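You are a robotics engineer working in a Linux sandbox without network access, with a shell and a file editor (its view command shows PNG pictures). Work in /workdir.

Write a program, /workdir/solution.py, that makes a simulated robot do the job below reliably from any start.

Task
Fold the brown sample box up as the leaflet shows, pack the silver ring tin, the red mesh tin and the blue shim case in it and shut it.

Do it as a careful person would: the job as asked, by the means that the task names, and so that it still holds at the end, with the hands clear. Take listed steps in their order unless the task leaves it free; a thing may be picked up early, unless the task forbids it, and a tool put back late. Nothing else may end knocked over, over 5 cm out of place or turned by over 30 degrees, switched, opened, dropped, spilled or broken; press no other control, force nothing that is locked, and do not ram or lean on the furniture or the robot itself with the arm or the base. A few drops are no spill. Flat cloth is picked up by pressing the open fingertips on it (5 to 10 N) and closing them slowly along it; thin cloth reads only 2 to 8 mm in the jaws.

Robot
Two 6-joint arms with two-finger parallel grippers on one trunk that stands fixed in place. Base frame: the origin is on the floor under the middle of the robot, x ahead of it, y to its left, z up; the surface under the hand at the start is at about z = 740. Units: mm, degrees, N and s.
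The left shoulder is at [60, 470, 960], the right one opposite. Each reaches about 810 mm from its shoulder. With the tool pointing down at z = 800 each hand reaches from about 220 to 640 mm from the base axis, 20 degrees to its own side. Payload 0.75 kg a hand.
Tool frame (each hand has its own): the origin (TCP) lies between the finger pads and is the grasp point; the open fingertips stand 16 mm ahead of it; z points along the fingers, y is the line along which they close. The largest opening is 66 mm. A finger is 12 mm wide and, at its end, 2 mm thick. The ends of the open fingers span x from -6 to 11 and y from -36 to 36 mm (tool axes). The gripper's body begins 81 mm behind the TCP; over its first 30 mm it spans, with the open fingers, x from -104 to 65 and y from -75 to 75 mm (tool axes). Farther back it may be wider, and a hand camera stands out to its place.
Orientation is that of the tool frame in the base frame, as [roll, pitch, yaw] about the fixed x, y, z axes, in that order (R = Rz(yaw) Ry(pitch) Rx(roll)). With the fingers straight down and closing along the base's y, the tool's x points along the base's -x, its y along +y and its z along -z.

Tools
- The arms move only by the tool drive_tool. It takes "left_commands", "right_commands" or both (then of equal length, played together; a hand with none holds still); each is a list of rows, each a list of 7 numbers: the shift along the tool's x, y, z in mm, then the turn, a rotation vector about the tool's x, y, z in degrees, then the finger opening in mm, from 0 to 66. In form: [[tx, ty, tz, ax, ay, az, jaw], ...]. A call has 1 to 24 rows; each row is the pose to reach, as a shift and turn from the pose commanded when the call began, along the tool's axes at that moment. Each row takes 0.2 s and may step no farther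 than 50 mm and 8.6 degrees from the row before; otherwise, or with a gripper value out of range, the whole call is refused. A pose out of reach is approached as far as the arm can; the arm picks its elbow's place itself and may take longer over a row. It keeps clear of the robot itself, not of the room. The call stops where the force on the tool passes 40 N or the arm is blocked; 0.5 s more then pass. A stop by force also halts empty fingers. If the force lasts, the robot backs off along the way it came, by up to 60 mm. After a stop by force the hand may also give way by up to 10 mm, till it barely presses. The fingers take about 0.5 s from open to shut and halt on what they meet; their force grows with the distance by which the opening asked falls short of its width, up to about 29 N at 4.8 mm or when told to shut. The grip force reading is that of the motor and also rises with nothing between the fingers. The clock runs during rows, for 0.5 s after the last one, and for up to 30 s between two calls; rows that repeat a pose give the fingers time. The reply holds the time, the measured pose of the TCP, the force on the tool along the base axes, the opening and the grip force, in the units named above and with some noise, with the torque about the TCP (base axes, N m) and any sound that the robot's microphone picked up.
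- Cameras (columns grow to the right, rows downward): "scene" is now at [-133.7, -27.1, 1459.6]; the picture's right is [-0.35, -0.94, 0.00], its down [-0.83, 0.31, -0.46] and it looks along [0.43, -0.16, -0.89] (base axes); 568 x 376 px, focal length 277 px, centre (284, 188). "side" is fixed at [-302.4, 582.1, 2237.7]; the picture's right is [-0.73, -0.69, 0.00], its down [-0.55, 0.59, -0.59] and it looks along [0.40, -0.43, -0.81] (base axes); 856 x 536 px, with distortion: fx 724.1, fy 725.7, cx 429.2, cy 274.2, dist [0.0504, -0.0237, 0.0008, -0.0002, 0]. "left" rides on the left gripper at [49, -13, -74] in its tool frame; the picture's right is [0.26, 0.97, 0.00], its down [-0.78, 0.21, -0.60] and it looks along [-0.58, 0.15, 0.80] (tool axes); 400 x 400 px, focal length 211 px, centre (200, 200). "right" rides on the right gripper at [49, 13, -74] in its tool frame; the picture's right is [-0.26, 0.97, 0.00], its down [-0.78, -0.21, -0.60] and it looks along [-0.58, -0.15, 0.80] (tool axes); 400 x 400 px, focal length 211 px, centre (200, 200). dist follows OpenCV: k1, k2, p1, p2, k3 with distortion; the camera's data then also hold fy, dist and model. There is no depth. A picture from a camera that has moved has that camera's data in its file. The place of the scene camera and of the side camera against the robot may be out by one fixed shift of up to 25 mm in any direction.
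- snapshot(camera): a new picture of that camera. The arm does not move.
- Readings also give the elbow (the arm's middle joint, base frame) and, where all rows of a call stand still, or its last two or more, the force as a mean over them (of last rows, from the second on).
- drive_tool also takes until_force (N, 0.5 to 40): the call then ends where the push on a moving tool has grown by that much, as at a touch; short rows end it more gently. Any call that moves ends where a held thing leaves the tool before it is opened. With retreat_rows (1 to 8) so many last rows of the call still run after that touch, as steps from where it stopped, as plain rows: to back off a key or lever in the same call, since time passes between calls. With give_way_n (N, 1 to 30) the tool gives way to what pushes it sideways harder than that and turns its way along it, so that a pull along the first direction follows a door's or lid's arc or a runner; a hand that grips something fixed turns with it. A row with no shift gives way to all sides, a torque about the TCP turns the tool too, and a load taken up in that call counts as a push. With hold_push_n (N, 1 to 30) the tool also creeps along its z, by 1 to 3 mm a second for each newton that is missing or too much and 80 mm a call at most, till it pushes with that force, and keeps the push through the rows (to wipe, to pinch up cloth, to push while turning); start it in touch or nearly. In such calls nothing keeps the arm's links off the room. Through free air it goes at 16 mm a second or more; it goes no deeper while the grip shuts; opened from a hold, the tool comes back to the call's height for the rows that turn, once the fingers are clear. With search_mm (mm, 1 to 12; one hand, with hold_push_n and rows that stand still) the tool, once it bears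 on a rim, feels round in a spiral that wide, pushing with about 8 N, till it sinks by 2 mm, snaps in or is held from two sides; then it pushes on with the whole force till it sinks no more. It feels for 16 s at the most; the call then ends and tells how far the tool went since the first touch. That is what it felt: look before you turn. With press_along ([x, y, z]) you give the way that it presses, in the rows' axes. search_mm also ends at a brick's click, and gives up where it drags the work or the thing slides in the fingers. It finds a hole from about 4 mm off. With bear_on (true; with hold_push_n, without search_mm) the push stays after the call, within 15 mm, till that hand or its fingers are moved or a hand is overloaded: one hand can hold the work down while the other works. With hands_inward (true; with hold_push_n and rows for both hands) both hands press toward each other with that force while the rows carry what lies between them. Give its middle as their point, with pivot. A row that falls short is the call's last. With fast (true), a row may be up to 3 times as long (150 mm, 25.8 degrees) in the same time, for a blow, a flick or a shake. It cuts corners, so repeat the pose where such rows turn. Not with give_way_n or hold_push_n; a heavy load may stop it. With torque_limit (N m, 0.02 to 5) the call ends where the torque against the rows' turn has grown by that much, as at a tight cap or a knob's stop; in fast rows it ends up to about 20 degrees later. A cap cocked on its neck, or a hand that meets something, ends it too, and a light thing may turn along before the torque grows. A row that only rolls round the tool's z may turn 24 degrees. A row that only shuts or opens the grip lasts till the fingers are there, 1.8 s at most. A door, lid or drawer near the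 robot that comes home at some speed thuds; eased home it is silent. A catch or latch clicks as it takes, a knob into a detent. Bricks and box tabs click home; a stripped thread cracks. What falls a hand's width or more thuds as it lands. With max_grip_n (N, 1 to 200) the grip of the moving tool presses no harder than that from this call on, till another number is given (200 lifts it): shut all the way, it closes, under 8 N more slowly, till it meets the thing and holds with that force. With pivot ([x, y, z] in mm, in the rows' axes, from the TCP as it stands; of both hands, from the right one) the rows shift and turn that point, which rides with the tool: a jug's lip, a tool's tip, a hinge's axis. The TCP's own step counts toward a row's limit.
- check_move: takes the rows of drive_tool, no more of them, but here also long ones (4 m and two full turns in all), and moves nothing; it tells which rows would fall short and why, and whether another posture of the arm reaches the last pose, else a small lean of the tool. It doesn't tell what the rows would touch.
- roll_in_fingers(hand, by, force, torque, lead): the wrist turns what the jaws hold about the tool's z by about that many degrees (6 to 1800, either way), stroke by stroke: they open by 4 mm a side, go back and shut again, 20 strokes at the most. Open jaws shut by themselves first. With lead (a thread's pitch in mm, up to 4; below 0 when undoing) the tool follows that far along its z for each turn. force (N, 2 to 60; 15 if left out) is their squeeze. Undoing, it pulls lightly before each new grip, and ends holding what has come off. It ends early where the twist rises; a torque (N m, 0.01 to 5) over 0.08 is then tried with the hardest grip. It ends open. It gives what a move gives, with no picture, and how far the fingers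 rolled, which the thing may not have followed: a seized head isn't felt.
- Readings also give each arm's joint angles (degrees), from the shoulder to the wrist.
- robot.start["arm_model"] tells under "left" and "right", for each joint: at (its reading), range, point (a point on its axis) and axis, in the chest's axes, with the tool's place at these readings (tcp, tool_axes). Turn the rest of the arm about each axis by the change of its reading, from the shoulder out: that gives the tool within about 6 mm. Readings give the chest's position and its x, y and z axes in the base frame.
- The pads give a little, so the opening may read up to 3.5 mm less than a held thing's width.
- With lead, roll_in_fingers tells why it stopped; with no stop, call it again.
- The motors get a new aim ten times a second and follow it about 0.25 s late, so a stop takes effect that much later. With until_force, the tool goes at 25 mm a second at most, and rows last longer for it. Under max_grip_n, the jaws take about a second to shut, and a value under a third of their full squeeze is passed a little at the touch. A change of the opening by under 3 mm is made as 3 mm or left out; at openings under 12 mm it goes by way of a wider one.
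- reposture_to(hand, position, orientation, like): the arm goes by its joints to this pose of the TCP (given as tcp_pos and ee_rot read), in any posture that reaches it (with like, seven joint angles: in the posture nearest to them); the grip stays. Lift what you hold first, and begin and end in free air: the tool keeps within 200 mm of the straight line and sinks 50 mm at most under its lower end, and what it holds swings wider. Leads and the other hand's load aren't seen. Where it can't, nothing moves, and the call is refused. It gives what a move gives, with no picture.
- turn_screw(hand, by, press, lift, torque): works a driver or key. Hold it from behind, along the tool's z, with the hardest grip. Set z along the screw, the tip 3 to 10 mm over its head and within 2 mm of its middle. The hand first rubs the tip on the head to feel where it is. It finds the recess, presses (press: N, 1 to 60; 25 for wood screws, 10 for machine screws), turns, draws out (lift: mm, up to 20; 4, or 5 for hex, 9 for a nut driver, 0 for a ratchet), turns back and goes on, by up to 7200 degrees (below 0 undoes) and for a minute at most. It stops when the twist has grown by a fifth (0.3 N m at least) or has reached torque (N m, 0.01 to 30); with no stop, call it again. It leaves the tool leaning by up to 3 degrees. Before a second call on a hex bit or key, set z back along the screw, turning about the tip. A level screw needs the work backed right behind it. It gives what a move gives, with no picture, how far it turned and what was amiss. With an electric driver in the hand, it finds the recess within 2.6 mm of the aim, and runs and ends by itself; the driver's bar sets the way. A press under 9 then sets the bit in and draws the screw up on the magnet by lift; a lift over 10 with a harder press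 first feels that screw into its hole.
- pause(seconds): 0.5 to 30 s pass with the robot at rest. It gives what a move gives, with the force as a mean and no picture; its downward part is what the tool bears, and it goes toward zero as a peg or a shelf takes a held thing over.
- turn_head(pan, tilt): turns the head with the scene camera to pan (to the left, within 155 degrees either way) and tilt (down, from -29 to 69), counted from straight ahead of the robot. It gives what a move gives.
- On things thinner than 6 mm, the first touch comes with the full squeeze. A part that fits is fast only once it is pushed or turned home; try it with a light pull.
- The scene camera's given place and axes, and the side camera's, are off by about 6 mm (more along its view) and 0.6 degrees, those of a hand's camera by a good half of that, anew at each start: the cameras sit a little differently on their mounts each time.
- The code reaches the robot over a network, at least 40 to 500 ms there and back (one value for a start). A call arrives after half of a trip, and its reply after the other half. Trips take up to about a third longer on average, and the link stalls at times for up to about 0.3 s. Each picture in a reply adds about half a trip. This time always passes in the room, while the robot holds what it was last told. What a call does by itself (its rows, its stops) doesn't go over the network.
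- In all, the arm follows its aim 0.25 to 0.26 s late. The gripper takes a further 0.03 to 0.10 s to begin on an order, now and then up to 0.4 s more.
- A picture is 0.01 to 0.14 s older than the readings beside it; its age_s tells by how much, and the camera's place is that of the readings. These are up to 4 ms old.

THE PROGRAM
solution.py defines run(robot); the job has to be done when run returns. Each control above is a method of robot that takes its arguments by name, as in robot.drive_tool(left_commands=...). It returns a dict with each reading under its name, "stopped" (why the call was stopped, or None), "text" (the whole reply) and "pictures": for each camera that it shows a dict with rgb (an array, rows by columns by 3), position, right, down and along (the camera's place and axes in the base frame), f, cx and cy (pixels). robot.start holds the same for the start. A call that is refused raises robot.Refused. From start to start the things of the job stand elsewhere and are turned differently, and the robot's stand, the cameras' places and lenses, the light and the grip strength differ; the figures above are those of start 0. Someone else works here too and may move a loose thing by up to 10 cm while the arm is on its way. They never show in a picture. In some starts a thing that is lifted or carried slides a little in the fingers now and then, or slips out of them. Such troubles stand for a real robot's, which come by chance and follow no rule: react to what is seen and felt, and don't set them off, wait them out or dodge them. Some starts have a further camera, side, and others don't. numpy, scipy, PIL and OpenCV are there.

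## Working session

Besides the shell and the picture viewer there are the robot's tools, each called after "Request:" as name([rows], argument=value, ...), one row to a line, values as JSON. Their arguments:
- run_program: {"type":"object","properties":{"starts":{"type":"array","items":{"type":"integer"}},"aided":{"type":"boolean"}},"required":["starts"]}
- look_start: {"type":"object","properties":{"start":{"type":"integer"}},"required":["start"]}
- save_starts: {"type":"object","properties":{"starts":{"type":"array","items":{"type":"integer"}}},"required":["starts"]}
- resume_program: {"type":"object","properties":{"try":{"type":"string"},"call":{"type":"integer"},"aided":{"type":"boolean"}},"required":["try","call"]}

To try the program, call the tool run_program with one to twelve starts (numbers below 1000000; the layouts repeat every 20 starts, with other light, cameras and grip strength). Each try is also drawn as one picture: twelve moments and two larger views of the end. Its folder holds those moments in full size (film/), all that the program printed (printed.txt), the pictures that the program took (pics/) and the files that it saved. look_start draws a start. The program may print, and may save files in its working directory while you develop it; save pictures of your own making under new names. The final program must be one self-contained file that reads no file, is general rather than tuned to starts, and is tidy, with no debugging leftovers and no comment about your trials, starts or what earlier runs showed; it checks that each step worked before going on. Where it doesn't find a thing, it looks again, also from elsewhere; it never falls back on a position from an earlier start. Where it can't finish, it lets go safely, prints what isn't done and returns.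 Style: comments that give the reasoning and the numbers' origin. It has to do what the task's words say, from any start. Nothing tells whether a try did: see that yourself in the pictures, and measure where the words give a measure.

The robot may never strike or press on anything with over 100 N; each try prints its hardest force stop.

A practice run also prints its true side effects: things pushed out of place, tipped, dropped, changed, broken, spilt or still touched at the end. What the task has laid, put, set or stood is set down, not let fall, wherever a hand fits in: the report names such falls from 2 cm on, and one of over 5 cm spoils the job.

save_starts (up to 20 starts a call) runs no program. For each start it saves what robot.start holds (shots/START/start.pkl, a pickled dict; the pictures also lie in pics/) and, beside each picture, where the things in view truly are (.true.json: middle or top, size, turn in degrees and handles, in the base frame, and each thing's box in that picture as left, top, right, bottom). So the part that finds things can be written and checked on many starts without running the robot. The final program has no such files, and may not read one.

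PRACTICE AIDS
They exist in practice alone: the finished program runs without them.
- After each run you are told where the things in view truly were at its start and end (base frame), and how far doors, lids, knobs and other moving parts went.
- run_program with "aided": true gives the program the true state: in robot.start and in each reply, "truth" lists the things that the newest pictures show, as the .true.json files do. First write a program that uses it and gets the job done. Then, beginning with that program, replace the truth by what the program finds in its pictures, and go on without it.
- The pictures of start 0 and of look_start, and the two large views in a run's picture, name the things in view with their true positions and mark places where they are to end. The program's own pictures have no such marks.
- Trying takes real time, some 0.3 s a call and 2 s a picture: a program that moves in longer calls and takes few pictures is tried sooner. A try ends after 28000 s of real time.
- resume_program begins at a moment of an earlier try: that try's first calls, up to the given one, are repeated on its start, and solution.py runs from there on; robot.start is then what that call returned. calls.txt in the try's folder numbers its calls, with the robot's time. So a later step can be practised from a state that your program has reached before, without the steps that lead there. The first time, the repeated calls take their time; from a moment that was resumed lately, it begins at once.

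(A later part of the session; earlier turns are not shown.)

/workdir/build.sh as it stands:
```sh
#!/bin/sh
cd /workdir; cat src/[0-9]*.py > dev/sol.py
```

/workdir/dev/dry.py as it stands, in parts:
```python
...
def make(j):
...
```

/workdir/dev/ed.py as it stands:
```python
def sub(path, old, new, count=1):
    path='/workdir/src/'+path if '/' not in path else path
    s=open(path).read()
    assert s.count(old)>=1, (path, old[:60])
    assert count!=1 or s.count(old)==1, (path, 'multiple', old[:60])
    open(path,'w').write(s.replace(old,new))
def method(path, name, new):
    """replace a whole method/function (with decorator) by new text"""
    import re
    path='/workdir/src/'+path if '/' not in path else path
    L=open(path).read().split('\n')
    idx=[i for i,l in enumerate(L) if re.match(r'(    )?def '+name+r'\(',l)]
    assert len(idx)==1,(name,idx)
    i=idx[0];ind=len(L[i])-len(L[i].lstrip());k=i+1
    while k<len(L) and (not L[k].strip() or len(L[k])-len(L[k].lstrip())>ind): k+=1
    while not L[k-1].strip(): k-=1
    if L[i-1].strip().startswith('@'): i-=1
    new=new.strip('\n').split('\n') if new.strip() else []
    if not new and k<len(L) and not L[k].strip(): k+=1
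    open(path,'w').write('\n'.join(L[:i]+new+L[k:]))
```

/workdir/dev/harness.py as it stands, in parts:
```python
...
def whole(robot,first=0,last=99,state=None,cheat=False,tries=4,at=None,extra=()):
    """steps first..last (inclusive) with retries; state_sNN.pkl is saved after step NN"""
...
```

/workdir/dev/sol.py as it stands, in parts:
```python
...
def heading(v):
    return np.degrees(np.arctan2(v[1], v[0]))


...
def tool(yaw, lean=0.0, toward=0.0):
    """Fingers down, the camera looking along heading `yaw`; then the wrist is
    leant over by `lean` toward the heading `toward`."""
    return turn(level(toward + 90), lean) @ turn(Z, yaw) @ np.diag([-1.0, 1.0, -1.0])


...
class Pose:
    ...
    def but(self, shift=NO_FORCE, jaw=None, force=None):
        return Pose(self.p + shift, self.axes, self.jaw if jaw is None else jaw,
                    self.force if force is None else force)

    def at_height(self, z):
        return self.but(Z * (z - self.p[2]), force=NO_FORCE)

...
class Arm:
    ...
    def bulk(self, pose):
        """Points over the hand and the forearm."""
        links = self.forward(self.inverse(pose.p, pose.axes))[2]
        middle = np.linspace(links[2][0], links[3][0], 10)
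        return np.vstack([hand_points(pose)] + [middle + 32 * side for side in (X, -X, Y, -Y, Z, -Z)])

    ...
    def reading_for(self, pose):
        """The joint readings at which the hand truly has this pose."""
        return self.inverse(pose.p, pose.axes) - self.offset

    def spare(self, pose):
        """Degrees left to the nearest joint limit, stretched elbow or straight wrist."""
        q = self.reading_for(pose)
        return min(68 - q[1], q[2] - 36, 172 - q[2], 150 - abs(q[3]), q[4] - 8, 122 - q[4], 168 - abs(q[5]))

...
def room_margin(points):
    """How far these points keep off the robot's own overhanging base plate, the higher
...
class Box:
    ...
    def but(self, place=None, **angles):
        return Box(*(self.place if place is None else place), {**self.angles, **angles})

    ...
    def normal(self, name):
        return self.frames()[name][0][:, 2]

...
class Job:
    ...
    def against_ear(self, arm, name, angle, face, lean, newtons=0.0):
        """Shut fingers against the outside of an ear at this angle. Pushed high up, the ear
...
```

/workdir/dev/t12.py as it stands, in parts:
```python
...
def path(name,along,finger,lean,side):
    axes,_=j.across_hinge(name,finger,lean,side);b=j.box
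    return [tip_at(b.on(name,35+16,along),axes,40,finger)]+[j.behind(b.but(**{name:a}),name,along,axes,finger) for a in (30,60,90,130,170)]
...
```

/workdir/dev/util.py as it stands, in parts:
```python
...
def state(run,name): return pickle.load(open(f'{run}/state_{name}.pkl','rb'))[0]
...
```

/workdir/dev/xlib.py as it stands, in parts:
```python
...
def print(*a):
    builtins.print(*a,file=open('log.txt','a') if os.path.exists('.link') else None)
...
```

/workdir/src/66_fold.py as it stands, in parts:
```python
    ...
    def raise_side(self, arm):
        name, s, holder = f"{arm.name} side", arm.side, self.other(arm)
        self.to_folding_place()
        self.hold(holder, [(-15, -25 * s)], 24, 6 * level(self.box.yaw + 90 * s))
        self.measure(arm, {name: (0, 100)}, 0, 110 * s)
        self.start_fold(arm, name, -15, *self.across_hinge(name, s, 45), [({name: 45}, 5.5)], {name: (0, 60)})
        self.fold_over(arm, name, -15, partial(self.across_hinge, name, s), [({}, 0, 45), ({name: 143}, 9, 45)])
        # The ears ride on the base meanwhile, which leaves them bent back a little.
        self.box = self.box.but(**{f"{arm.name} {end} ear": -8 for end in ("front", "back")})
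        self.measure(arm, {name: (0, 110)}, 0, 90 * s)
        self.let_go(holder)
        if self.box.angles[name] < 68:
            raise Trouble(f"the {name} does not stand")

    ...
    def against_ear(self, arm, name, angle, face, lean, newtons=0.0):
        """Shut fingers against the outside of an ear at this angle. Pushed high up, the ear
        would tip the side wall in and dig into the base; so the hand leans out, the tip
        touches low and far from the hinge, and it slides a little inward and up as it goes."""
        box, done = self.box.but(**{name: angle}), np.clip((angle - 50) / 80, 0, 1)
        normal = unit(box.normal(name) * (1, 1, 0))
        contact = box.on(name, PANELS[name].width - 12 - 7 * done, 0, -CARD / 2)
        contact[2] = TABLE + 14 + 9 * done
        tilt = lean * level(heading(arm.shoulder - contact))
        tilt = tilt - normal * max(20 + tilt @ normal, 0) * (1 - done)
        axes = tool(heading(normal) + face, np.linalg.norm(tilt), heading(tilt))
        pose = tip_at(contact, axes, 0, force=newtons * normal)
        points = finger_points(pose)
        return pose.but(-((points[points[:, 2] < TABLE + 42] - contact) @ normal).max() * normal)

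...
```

```bash
cd /workdir && cat > sm.sh <<'EOF'
#!/bin/sh
# usage: sm.sh [run-prefix] [extra grep pattern]: summary of logs of the newest batch
p=${1:-$(ls runs | tail -1 | cut -d_ -f1)}
for d in runs/${p}_*; do echo "== $d"; grep -E "TROUBLE|BAD|Error|Trouble|!!|stopped${2:+|$2}" $d/log.txt | grep -v "held thing left" | cut -c1-${W:-210}; grep "=== saved" $d/log.txt | tail -1 | cut -c1-250; done
EOF
chmod +x sm.sh; ./sm.sh "" "gauge|####|after|choose"
```

```text
== runs/057_start0
[0] ###### 0 finding the box
[45] ###### 1 making room
[66] after silver ring tin [  1.  -1. -90.] 0.81
[82] after blue shim case [ 0.5  0.  -1. ] 0.89
[83] ###### 2 the right side
[112] gauge {'right side': (0, 1, 0.0)} 
[121] gauge {'right side': (22, 28, 27.1)} 
[127] gauge {'right side': (87, 83, 87.2)} 
[130] ###### 3 the left side
[134] gauge {'left side': (0, 3, 0.0)} 
[141] gauge {'left side': (22, 25, 23.6)} 
[148] gauge {'left side': (87, 83, 87.7)} 
[151] ###### 4 the left front ear
[155] gauge {'left side': (83, 88, 87.7), 'left front ear': (-8, -17, -16.5)} 
[162] gauge {'left side': (88, 78, 76.5), 'left front ear': (84, 86, 84.7)} 
[165] ###### 5 the right front ear
[169] gauge {'right side': (83, 86, 87.2), 'right front ear': (-8, -15, -14.3)} 
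[176] gauge {'right side': (86, 78, 76.6), 'right front ear': (84, 87, 85.4)} 
[179] ###### 6 the left back ear
[183] gauge {'left side': (78, 77, 76.5), 'left back ear': (-8, -16, -16.6)} 
[183] choose swing_ear -7 []
[183] TROUBLE fold_ear the left hand has no room to work T[391, -46, 742] 1 t0 lbe=-17 lfe=85 ls=76 rbe=-14 rfe=85 rs=77
[193] gauge {'left side': (77, 76, 76.5), 'left back ear': (-16, -16, -16.5)} 
[193] choose swing_ear -7 []
[193] TROUBLE fold_ear the left hand has no room to work T[391, -48, 742] 1 t0 lbe=-16 lfe=85 ls=76 rbe=-14 rfe=85 rs=77
    (lean, face), path = self.choose(arm, product((0, 8, 16, 24, 32), (0, 180)), lambda lean, face: [
  File "/workdir/dev/sol.py", line 1075, in choose
    raise Trouble(f"the {arm.name} hand has no room to work")
sol.Trouble: the left hand has no room to work
[179] === saved s05 call 179 t 520.4 T[391, -46, 742] 1 t0 lbe=-17 lfe=85 ls=76 rbe=-14 rfe=85 rs=77
```

```bash
cd /workdir && grep -E "folded|held|kinked" runs/057_start0/log.txt | cut -c1-200; cat > dev/t20.py <<'EOF'
from d1 import *
j=state('runs/057_start0','s05');make(j);j.gauge=lambda p,n:None
print(j.box.place)
arm=j.left;name='left back ear'
for lean in (16,24,32,40):
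  for face in (0,180):
    P=[j.against_ear(arm,name,a,face,lean) for a in (-38,-30,-20,0,30,60,90,138)]
    print(lean,face,[round(arm.spare(p)) for p in P],[round(arm.spare(p.at_height(CRUISE))) for p in (P[0],P[-1])],[round(room_margin(arm.bulk(p))) for p in P],arm.reading_for(P[0]).round())
EOF
python3 dev/t20.py
```

```text
[118] kinked r tip [ -18.  -102.5   49.6] err [-3.   5.   4.3] F [ -0.9 -12.3   2.1] jaw 40.5 T[389, -50, 741] 1 t0 rs=50
[123] folded r tip [-23.9 -48.6  37.7] err [-8.9  5.1  2.4] F [ -8.7 -10.3  15.5] jaw 39.2 T[389, -50, 741] 1 t0 rbe=-18 rfe=-18 rs=143
[124] held r tip [-23.9 -47.   36.1] err [-8.9  6.8  0.8] F [-6.1 -8.1 11.3] jaw 39.6 T[389, -50, 741] 1 t0 rbe=-31 rfe=-31 rs=147
[138] kinked l tip [-17.2 107.5  45.7] err [-2.2 -0.  -0.2] F [ 0.1 13.6  0.3] jaw 41.2 T[389, -51, 741] 1 t0 ls=42 rbe=-14 rfe=-14 rs=87
[143] folded l tip [-24.7  49.9  37.8] err [-9.7 -3.9  2.5] F [-8.4 14.2 14.6] jaw 39.9 T[389, -51, 741] 1 t0 lbe=-18 lfe=-18 ls=144 rbe=-14 rfe=-14 rs=87
[144] held l tip [-24.6  47.9  35.8] err [-9.6 -5.8  0.5] F [-5.3  9.5  9.2] jaw 40.0 T[390, -51, 741] 1 t0 lbe=-35 lfe=-35 ls=148 rbe=-14 rfe=-14 rs=87
[158] ear folded 16 0 138 l tip [-44.5  60.7  24.3] err [4.8 4.  1.3] F [-5.5  7.5  2.2] jaw 0.0 T[392, -48, 741] 1 t0 lbe=-17 lfe=142 ls=76 rbe=-14 rfe=-14? rs=87
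[159] ear held l tip [-43.6  60.   24.2] err [5.8 3.3 1.2] F [-3.4  4.6  2.3] jaw 0.0 T[392, -48, 741] 1 t0 lbe=-17 lfe=143 ls=76 rbe=-14 rfe=-14? rs=87
[172] ear folded 0 0 138 r tip [-44.2 -63.7  23. ] err [ 3.2 -4.2  0. ] F [-6.4 -6.   2.4] jaw 0.0 T[391, -47, 742] 1 t0 lbe=-17 lfe=85? ls=76 rbe=-14 rfe=143 rs=77
[173] ear held r tip [-42.6 -63.   23.3] err [ 4.8 -3.5  0.3] F [-4.6 -3.3  1.6] jaw 0.0 T[391, -47, 741] 1 t0 lbe=-17 lfe=85? ls=76 rbe=-14 rfe=144 rs=77
[394.2 -45.7   0.9]
16 0 [22, 21, 20, 19, 14, 6, 2, -8] [32, -8] [64, 72, 75, 86, 89, 97, 125, 103] [-44.  46.  78.   1.  36.   8.]
16 180 [-4, 6, 18, 19, 14, 5, 0, 17] [-4, 25] [36, 33, 34, 36, 44, 93, 125, 127] [ -44.   45.   80.    1.   34. -172.]
24 0 [21, 22, 22, 21, 18, 12, 10, -8] [34, -8] [60, 69, 75, 86, 80, 87, 113, 96] [-44.  44.  83.   2.  29.   7.]
24 180 [-5, 3, 14, 20, 18, 11, 9, 21] [-5, 30] [32, 30, 30, 35, 38, 82, 113, 118] [ -44.   44.   85.    2.   28. -173.]
32 0 [7, 8, 9, 11, 12, 15, 14, -8] [20, -8] [50, 59, 67, 83, 66, 72, 103, 92] [-44.  42.  91.   2.  15.   7.]
32 180 [-5, 4, 8, 10, 12, 14, 13, 12] [-5, 24] [21, 18, 22, 30, 32, 70, 103, 108] [ -44.   42.   92.    2.   14. -173.]
40 0 [-7, -6, -5, -3, 3, 10, 9, -9] [7, -9] [41, 49, 61, 69, 56, 54, 94, 93] [-44.  41.  97.   2.   1.   7.]
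40 180 [-8, -7, -6, -4, 4, 16, 16, 0] [-5, 11] [15, 12, 11, 19, 28, 53, 94, 93] [ -44.   41.   99.  -29.    0. -142.]
```

```bash
cd /workdir && python3 - <<'EOF'
import sys;sys.path.insert(0,'dev')
from ed import *
sub('66_fold.py','''        axes = tool(heading(normal) + face, np.linalg.norm(tilt), heading(tilt))
''','''        # The hand turns with the ear, but only over the range that the wrist's roll has room for.
        facing = self.box.but(**{name: max(angle, 0)}).normal(name)
        axes = tool(heading(facing) + face, np.linalg.norm(tilt), heading(tilt))
''')
sub('66_fold.py','({name: 143}, 9, 45)','({name: 140}, 9, 45)')
sub('66_fold.py','''f"{arm.name} {end} ear": -8''','''f"{arm.name} {end} ear": -12''')
EOF
./build.sh; python3 dev/d1.py 1 7 0 -v | grep -E "choose|FAIL|ear"
cat > solution.py <<'EOF'
import sys; sys.path.insert(0,'/workdir/dev')
from harness import *
def run(robot): whole(robot,6,state='/workdir/runs/057_start0/state_s05.pkl',tries=2)
EOF
```

```text
the left front ear
the right front ear
the left back ear
the right back ear
   choose swing_ear 9.731716123848656 [24, 180]
fold_ear:right back ear>swing_ear:right back ear r                     [13. 55. 33. 51.  5.]
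```

Request:
resume_program(try="runs/057_start0", call=179, aided=true)

```text
start 0: the program ran to its end; ended at 1467 s after 305 calls; force stops 0; side effects: none; picture: runs/058_start0/film.png
truly, at the start (base frame, mm): brown sample box middle [336.0, -141.0, 741.0], turned -76.0 degrees; silver ring tin middle [269.0, 116.0, 749.0], turned -93.0 degrees; brown sample box inside top [338.0, -141.0, 743.0], turned -76.0 degrees; red mesh tin middle [301.0, -361.0, 749.0], turned -104.0 degrees; blue shim case middle [430.0, 79.0, 749.0], turned -66.0 degrees; brown sample box left back ear middle [398.0, -10.0, 741.0], turned to 0.0 degrees (shut 90.0, open 0.0); brown sample box left side middle [310.0, -31.0, 741.0], turned to 0.0 degrees (shut 90.0, open 0.0); brown sample box left lid wing middle [486.0, 1.0, 741.0], turned to 0.0 degrees (shut 90.0, open 0.0); brown sample box left front ear middle [220.0, -53.0, 741.0], turned to -0.0 degrees (shut 90.0, open 0.0); brown sample box back wall middle [425.0, -120.0, 741.0], turned to -0.0 degrees (shut 90.0, open 0.0); brown sample box right side middle [363.0, -251.0, 741.0], turned to 0.0 degrees (shut 90.0, open 0.0); brown sample box right back ear middle [450.0, -230.0, 741.0], turned to 0.0 degrees (shut 90.0, open 0.0); brown sample box lid middle [508.0, -100.0, 741.0], turned to -0.0 degrees (shut 90.0, open 0.0); brown sample box right front ear middle [272.0, -273.0, 741.0], turned to -0.0 degrees (shut 90.0, open 0.0); brown sample box front wall middle [248.0, -162.0, 741.0], turned to -0.0 degrees (shut 90.0, open 0.0); brown sample box wall top middle [224.0, -168.0, 741.0], turned to -0.0 degrees (shut 90.0, open 0.0)
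truly, at the end (base frame, mm): brown sample box middle [289.0, -6.0, 741.0], turned -81.0 degrees; silver ring tin middle [271.0, 42.0, 752.0], turned -108.0 degrees; brown sample box inside top [291.0, -6.0, 743.0], turned -81.0 degrees; red mesh tin middle [280.0, -62.0, 752.0], turned -74.0 degrees; blue shim case middle [321.0, -5.0, 752.0], turned -80.0 degrees; brown sample box left lid wing middle [281.0, 80.0, 769.0], turned to 93.4 degrees (shut 90.0, open 0.0); brown sample box left side middle [276.0, 85.0, 763.0], turned to 89.4 degrees (shut 90.0, open 0.0); brown sample box left back ear middle [344.0, 70.0, 763.0], turned to 89.3 degrees (shut 90.0, open 0.0); brown sample box left front ear middle [214.0, 48.0, 763.0], turned to 89.5 degrees (shut 90.0, open 0.0); brown sample box lid middle [296.0, -5.0, 785.0], turned to 92.1 degrees (shut 90.0, open 0.0); brown sample box right side middle [303.0, -97.0, 763.0], turned to 89.4 degrees (shut 90.0, open 0.0); brown sample box right lid wing middle [306.0, -90.0, 769.0], turned to 97.0 degrees (shut 90.0, open 0.0); brown sample box back wall middle [359.0, 4.0, 763.0], turned to 87.0 degrees (shut 90.0, open 0.0); brown sample box right front ear middle [234.0, -80.0, 763.0], turned to 89.5 degrees (shut 90.0, open 0.0); brown sample box wall top middle [224.0, -16.0, 785.0], turned to 87.0 degrees (shut 90.0, open 0.0); brown sample box lid flap middle [232.0, -15.0, 769.0], turned to 87.1 degrees (shut 90.0, open 0.0)
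truly, parts that move: brown sample box left back ear turns from 90 (shut) to 0 (open) degrees: 0 at the start, -34.8 to 140.3 on the way, 89.3 at the end; brown sample box left side turns from 90 (shut) to 0 (open) degrees: 0 at the start, 0 to 148.1 on the way, 89.4 at the end; brown sample box left lid wing turns from 90 (shut) to 0 (open) degrees: 0 at the start, 0 to 156.5 on the way, 93.4 at the end; brown sample box left front ear turns from 90 (shut) to 0 (open) degrees: -0 at the start, -34.9 to 142.6 on the way, 89.5 at the end; brown sample box back wall turns from 90 (shut) to 0 (open) degrees: -0 at the start, -0.7 to 90.6 on the way, 87 at the end; brown sample box right side turns from 90 (shut) to 0 (open) degrees: 0 at the start, 0 to 147.2 on the way, 89.4 at the end; brown sample box right back ear turns from 90 (shut) to 0 (open) degrees: 0 at the start, -30.6 to 145.3 on the way, 89.3 at the end; brown sample box lid turns from 90 (shut) to 0 (open) degrees: -0 at the start, -2.4 to 92.4 on the way, 92.1 at the end
```

```bash
cd /workdir && ./sm.sh "" "gauge|####|after|choose"
```

```text
== runs/058_start0
[179] ###### 6 the left back ear
[183] gauge {'left side': (78, 76, 76.5), 'left back ear': (-8, -17, -16.6)} 
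[191] gauge {'left side': (76, 77, 78.3), 'left back ear': (84, 83, 83.3)} 
[198] gauge {'left side': (77, 87, 88.2)} 
[201] ###### 7 the right back ear
[206] gauge {'right side': (78, 77, 76.6), 'right back ear': (-8, -14, -14.3)} 
[206] choose swing_ear 10.68 [16, 180]
[214] gauge {'right side': (77, 75, 74.0), 'right back ear': (84, 88, 85.6)} 
[221] gauge {'right side': (75, 86, 87.7)} 
[224] ###### 8 the front wall
[240] gauge {'front': (0, 0, 0.0), 'top': (0, 1, -0.0)} 
[249] gauge {'front': (0, 0, 0.8), 'top': (24, 21, 16.2)} 
[260] gauge {'front': (25, 21, 25.4), 'top': (54, 56, 53.8)} 
[268] gauge {'front': (52, 51, 51.7), 'top': (56, 49, 53.2)} 
[283]   !! drive_tool ['heard: click, click']
[289] ###### 9 the back wall's crease
[313] gauge {'back': (12, 10, 11.9)} 
[313] ###### 10 the left wing
[328] gauge {'back': (10, 12, 12.8), 'left wing': (93, 93, 93.5)} 
[328] ###### 11 the flap
[343] gauge {'back': (12, 12, 13.2), 'flap': (68, 72, 71.8)} 
[343] ###### 12 the right wing
[371] gauge {'back': (12, 14, 14.3), 'right wing': (93, 94, 97.0)} 
[371] ###### 13 the back wall
[387] gauge {'back': (47, 44, 45.9)} 
[387] ###### 14 packing the silver ring tin
[406] after silver ring tin [ 0.5  1.5 -9.9] 0.81
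[406] ###### 15 packing the red mesh tin
[426] after red mesh tin [-2.  -3.5 -9.7] 0.81
[426] ###### 16 packing the blue shim case
[446] after blue shim case [-0.5  3.5  0.5] 0.8
[446] ###### 17 shutting the lid
[448] gauge {'back': (44, 45, 45.8)} 
[452] choose shut 11.74 [20, 1]
[483] gauge {'back': (88, 88, 87.0), 'lid': (90, 92, 92.1)} 
[484] === saved s17 call 484 t 1467.3 T[289, -6, 741] 9 t0 back=87 flap=87 front=89? inner=92? lbe=89 lfe=90 ls=89 lw=93 lid=92 rbe=89? rfe=90 rs=89 rw=97 top=87
```

```bash
cd /workdir && cp -r src backup/src_058 && sed -n '/###### 17/,$p' runs/058_start0/log.txt | sed -E "s/ (lfe|rfe|ls|rs|front|inner|top|lbe|rbe)=[-0-9?]*//g" | cut -c1-200
cat > solution.py <<'EOF'
import sys; sys.path.insert(0,'/workdir/dev')
from harness import *
def run(robot): whole(robot,tries=2)
EOF
```

```text
[446] ###### 17 shutting the lid
[448] locate [-0.3 -0.6  0.3] [298.4  -5.5  10.3] 0.99 128 T[296, -5, 741] 10 t0 back=46 flap=72 lw=93 rw=97
[448] gauge {'back': (44, 45, 45.8)} 
[448] locate [-0.1  0.  -0. ] [298.3  -5.4  10.3] 0.99 128 T[296, -5, 741] 10 t0 back=46 flap=72 lw=93 rw=97
[452] choose shut 11.74 [20, 1]
[452] ridge 20 1
[452] travel shut 1 25
[454] over l tip [  1.2   0.9 166.3] err [-3.8  0.9 -1.1] F [ 2.5 -1.2  2.6] jaw 60.2 T[298, -4, 742] 10 t0 back=46? flap=72 lw=93 lid=23 rw=97
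[455] nested l tip [ 15.1   2.  154.8] err [-8.5  2.  -4.1] F [ 4.  -5.9  1.9] jaw 24.4 T[298, -4, 741] 10 t0 back=46? flap=78 lw=93 lid=24 rw=97
[458] alone l tip [ 16.6   1.7 154.6] err [-7.1  1.7 -4.3] F [ 3.3 -6.1 -0.2] jaw 21.6 T[298, -4, 741] 10 t0 back=91 flap=84 lw=93 lid=24 rw=97
[459] lower l tip [-44.4   2.2  85.7] err [-1.8  2.2 -4.4] F [ 0.2 -1.6  4. ] jaw 27.9 T[298, -4, 741] 10 t0 back=91? flap=72 lw=93 lid=68 rw=97
[459] backstop (35, 15)
[463] backstop r tip [78.  -0.6 34.3] err [ 0.5 -0.6  1.3] F [ 3.9  0.9 -3.2] jaw 0.0 T[297, -4, 741] 9 t0 back=91 flap=72 lw=93 lid=69 rw=97?
[463] === saved backstop call 463 t 1415.4 T[297, -4, 741] 9 t0 back=91 flap=72 lw=93 lid=69 rw=97?
[464] tuck l tip [-29.9   2.6  76.7] err [ 0.3  2.6 -3.5] F [-5.6 -2.7  6.6] jaw 44.7 T[292, -6, 741] 9 t0 back=90 flap=120 lw=93 lid=69 rw=97
[464] tuck r tip [73.2 -2.3 33.5] err [-3.3 -2.3  0.5] F [ 7.7  0.3 -4. ] jaw 0.0 T[292, -6, 741] 9 t0 back=90 flap=120 lw=93 lid=69 rw=97
[468] homed l tip [-27.3   5.1  75.9] err [ 2.9  5.1 -4.3] F [-5.6  7.5  1.9] jaw 44.2 T[291, -4, 742] 8 t0 back=86 flap=120 lw=93 lid=71 rw=97
[468] homed r tip [74.3  1.5 34.3] err [-2.2  1.5  1.3] F [ 6.5 -0.5 -2. ] jaw 0.0 T[291, -4, 742] 8 t0 back=86 flap=120 lw=93 lid=71 rw=97
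[469] tuck l tip [-28.8   2.7  61.4] err [7.4 2.7 1.8] F [-3.6 -1.8  7.9] jaw 44.7 T[291, -5, 741] 9 t0 back=86 flap=125 lw=93 lid=78 rw=97?
[469] tuck r tip [74.2  1.7 34.3] err [-2.3  1.7  1.3] F [ 0.6 -3.4 -2.8] jaw 0.0 T[291, -5, 741] 9 t0 back=86 flap=125 lw=93 lid=78 rw=97?
[473] homed l tip [-31.    2.9  57.8] err [ 5.2  2.9 -1.8] F [-2.5  5.5  6.7] jaw 45.4 T[291, -5, 741] 9 t0 back=88 flap=124 lw=93 lid=79 rw=97?
[473] homed r tip [73.3  2.9 34.9] err [-3.2  2.9  1.9] F [-3.  -3.3  0. ] jaw 0.0 T[291, -5, 741] 9 t0 back=88 flap=124 lw=93 lid=79 rw=97?
[474] pressed l tip [-48.3   5.4  46.5] err [ 1.7  5.4 -0.7] F [ 1.   1.8 11.3] jaw 61.5 T[289, -5, 741] 9 t0 back=91 flap=88 lw=93 lid=92 rw=97?
[477] off l tip [-52.3   1.7 103.4] err [-2.3  1.7 -3.8] F [-0.4  1.4 -4.6] jaw 61.5 T[289, -6, 741] 9 t0 back=87 flap=87 lw=93 lid=92 rw=97?
[481] locate [-4.7 -3.1 -1. ] [293.6  -8.5   9.2] 0.99 198 T[289, -6, 741] 9 t0 back=87 flap=87 lw=93 lid=92 rw=97
[483] locate [ 0.2  1.5 -0. ] [293.8  -7.    9.2] 1.0 227 T[289, -6, 741] 9 t0 back=87 flap=87 lw=93 lid=92 rw=97
[483] gauge {'back': (88, 88, 87.0), 'lid': (90, 92, 92.1)} 
[483] locate [-1.3 -0.3  0. ] [292.5  -7.3   9.2] 1.0 224 T[289, -6, 741] 9 t0 back=87 flap=87 lw=93 lid=92 rw=97
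[484] === saved s17 call 484 t 1467.3 T[289, -6, 741] 9 t0 back=87 flap=87 lw=93 lid=92 rw=97
```

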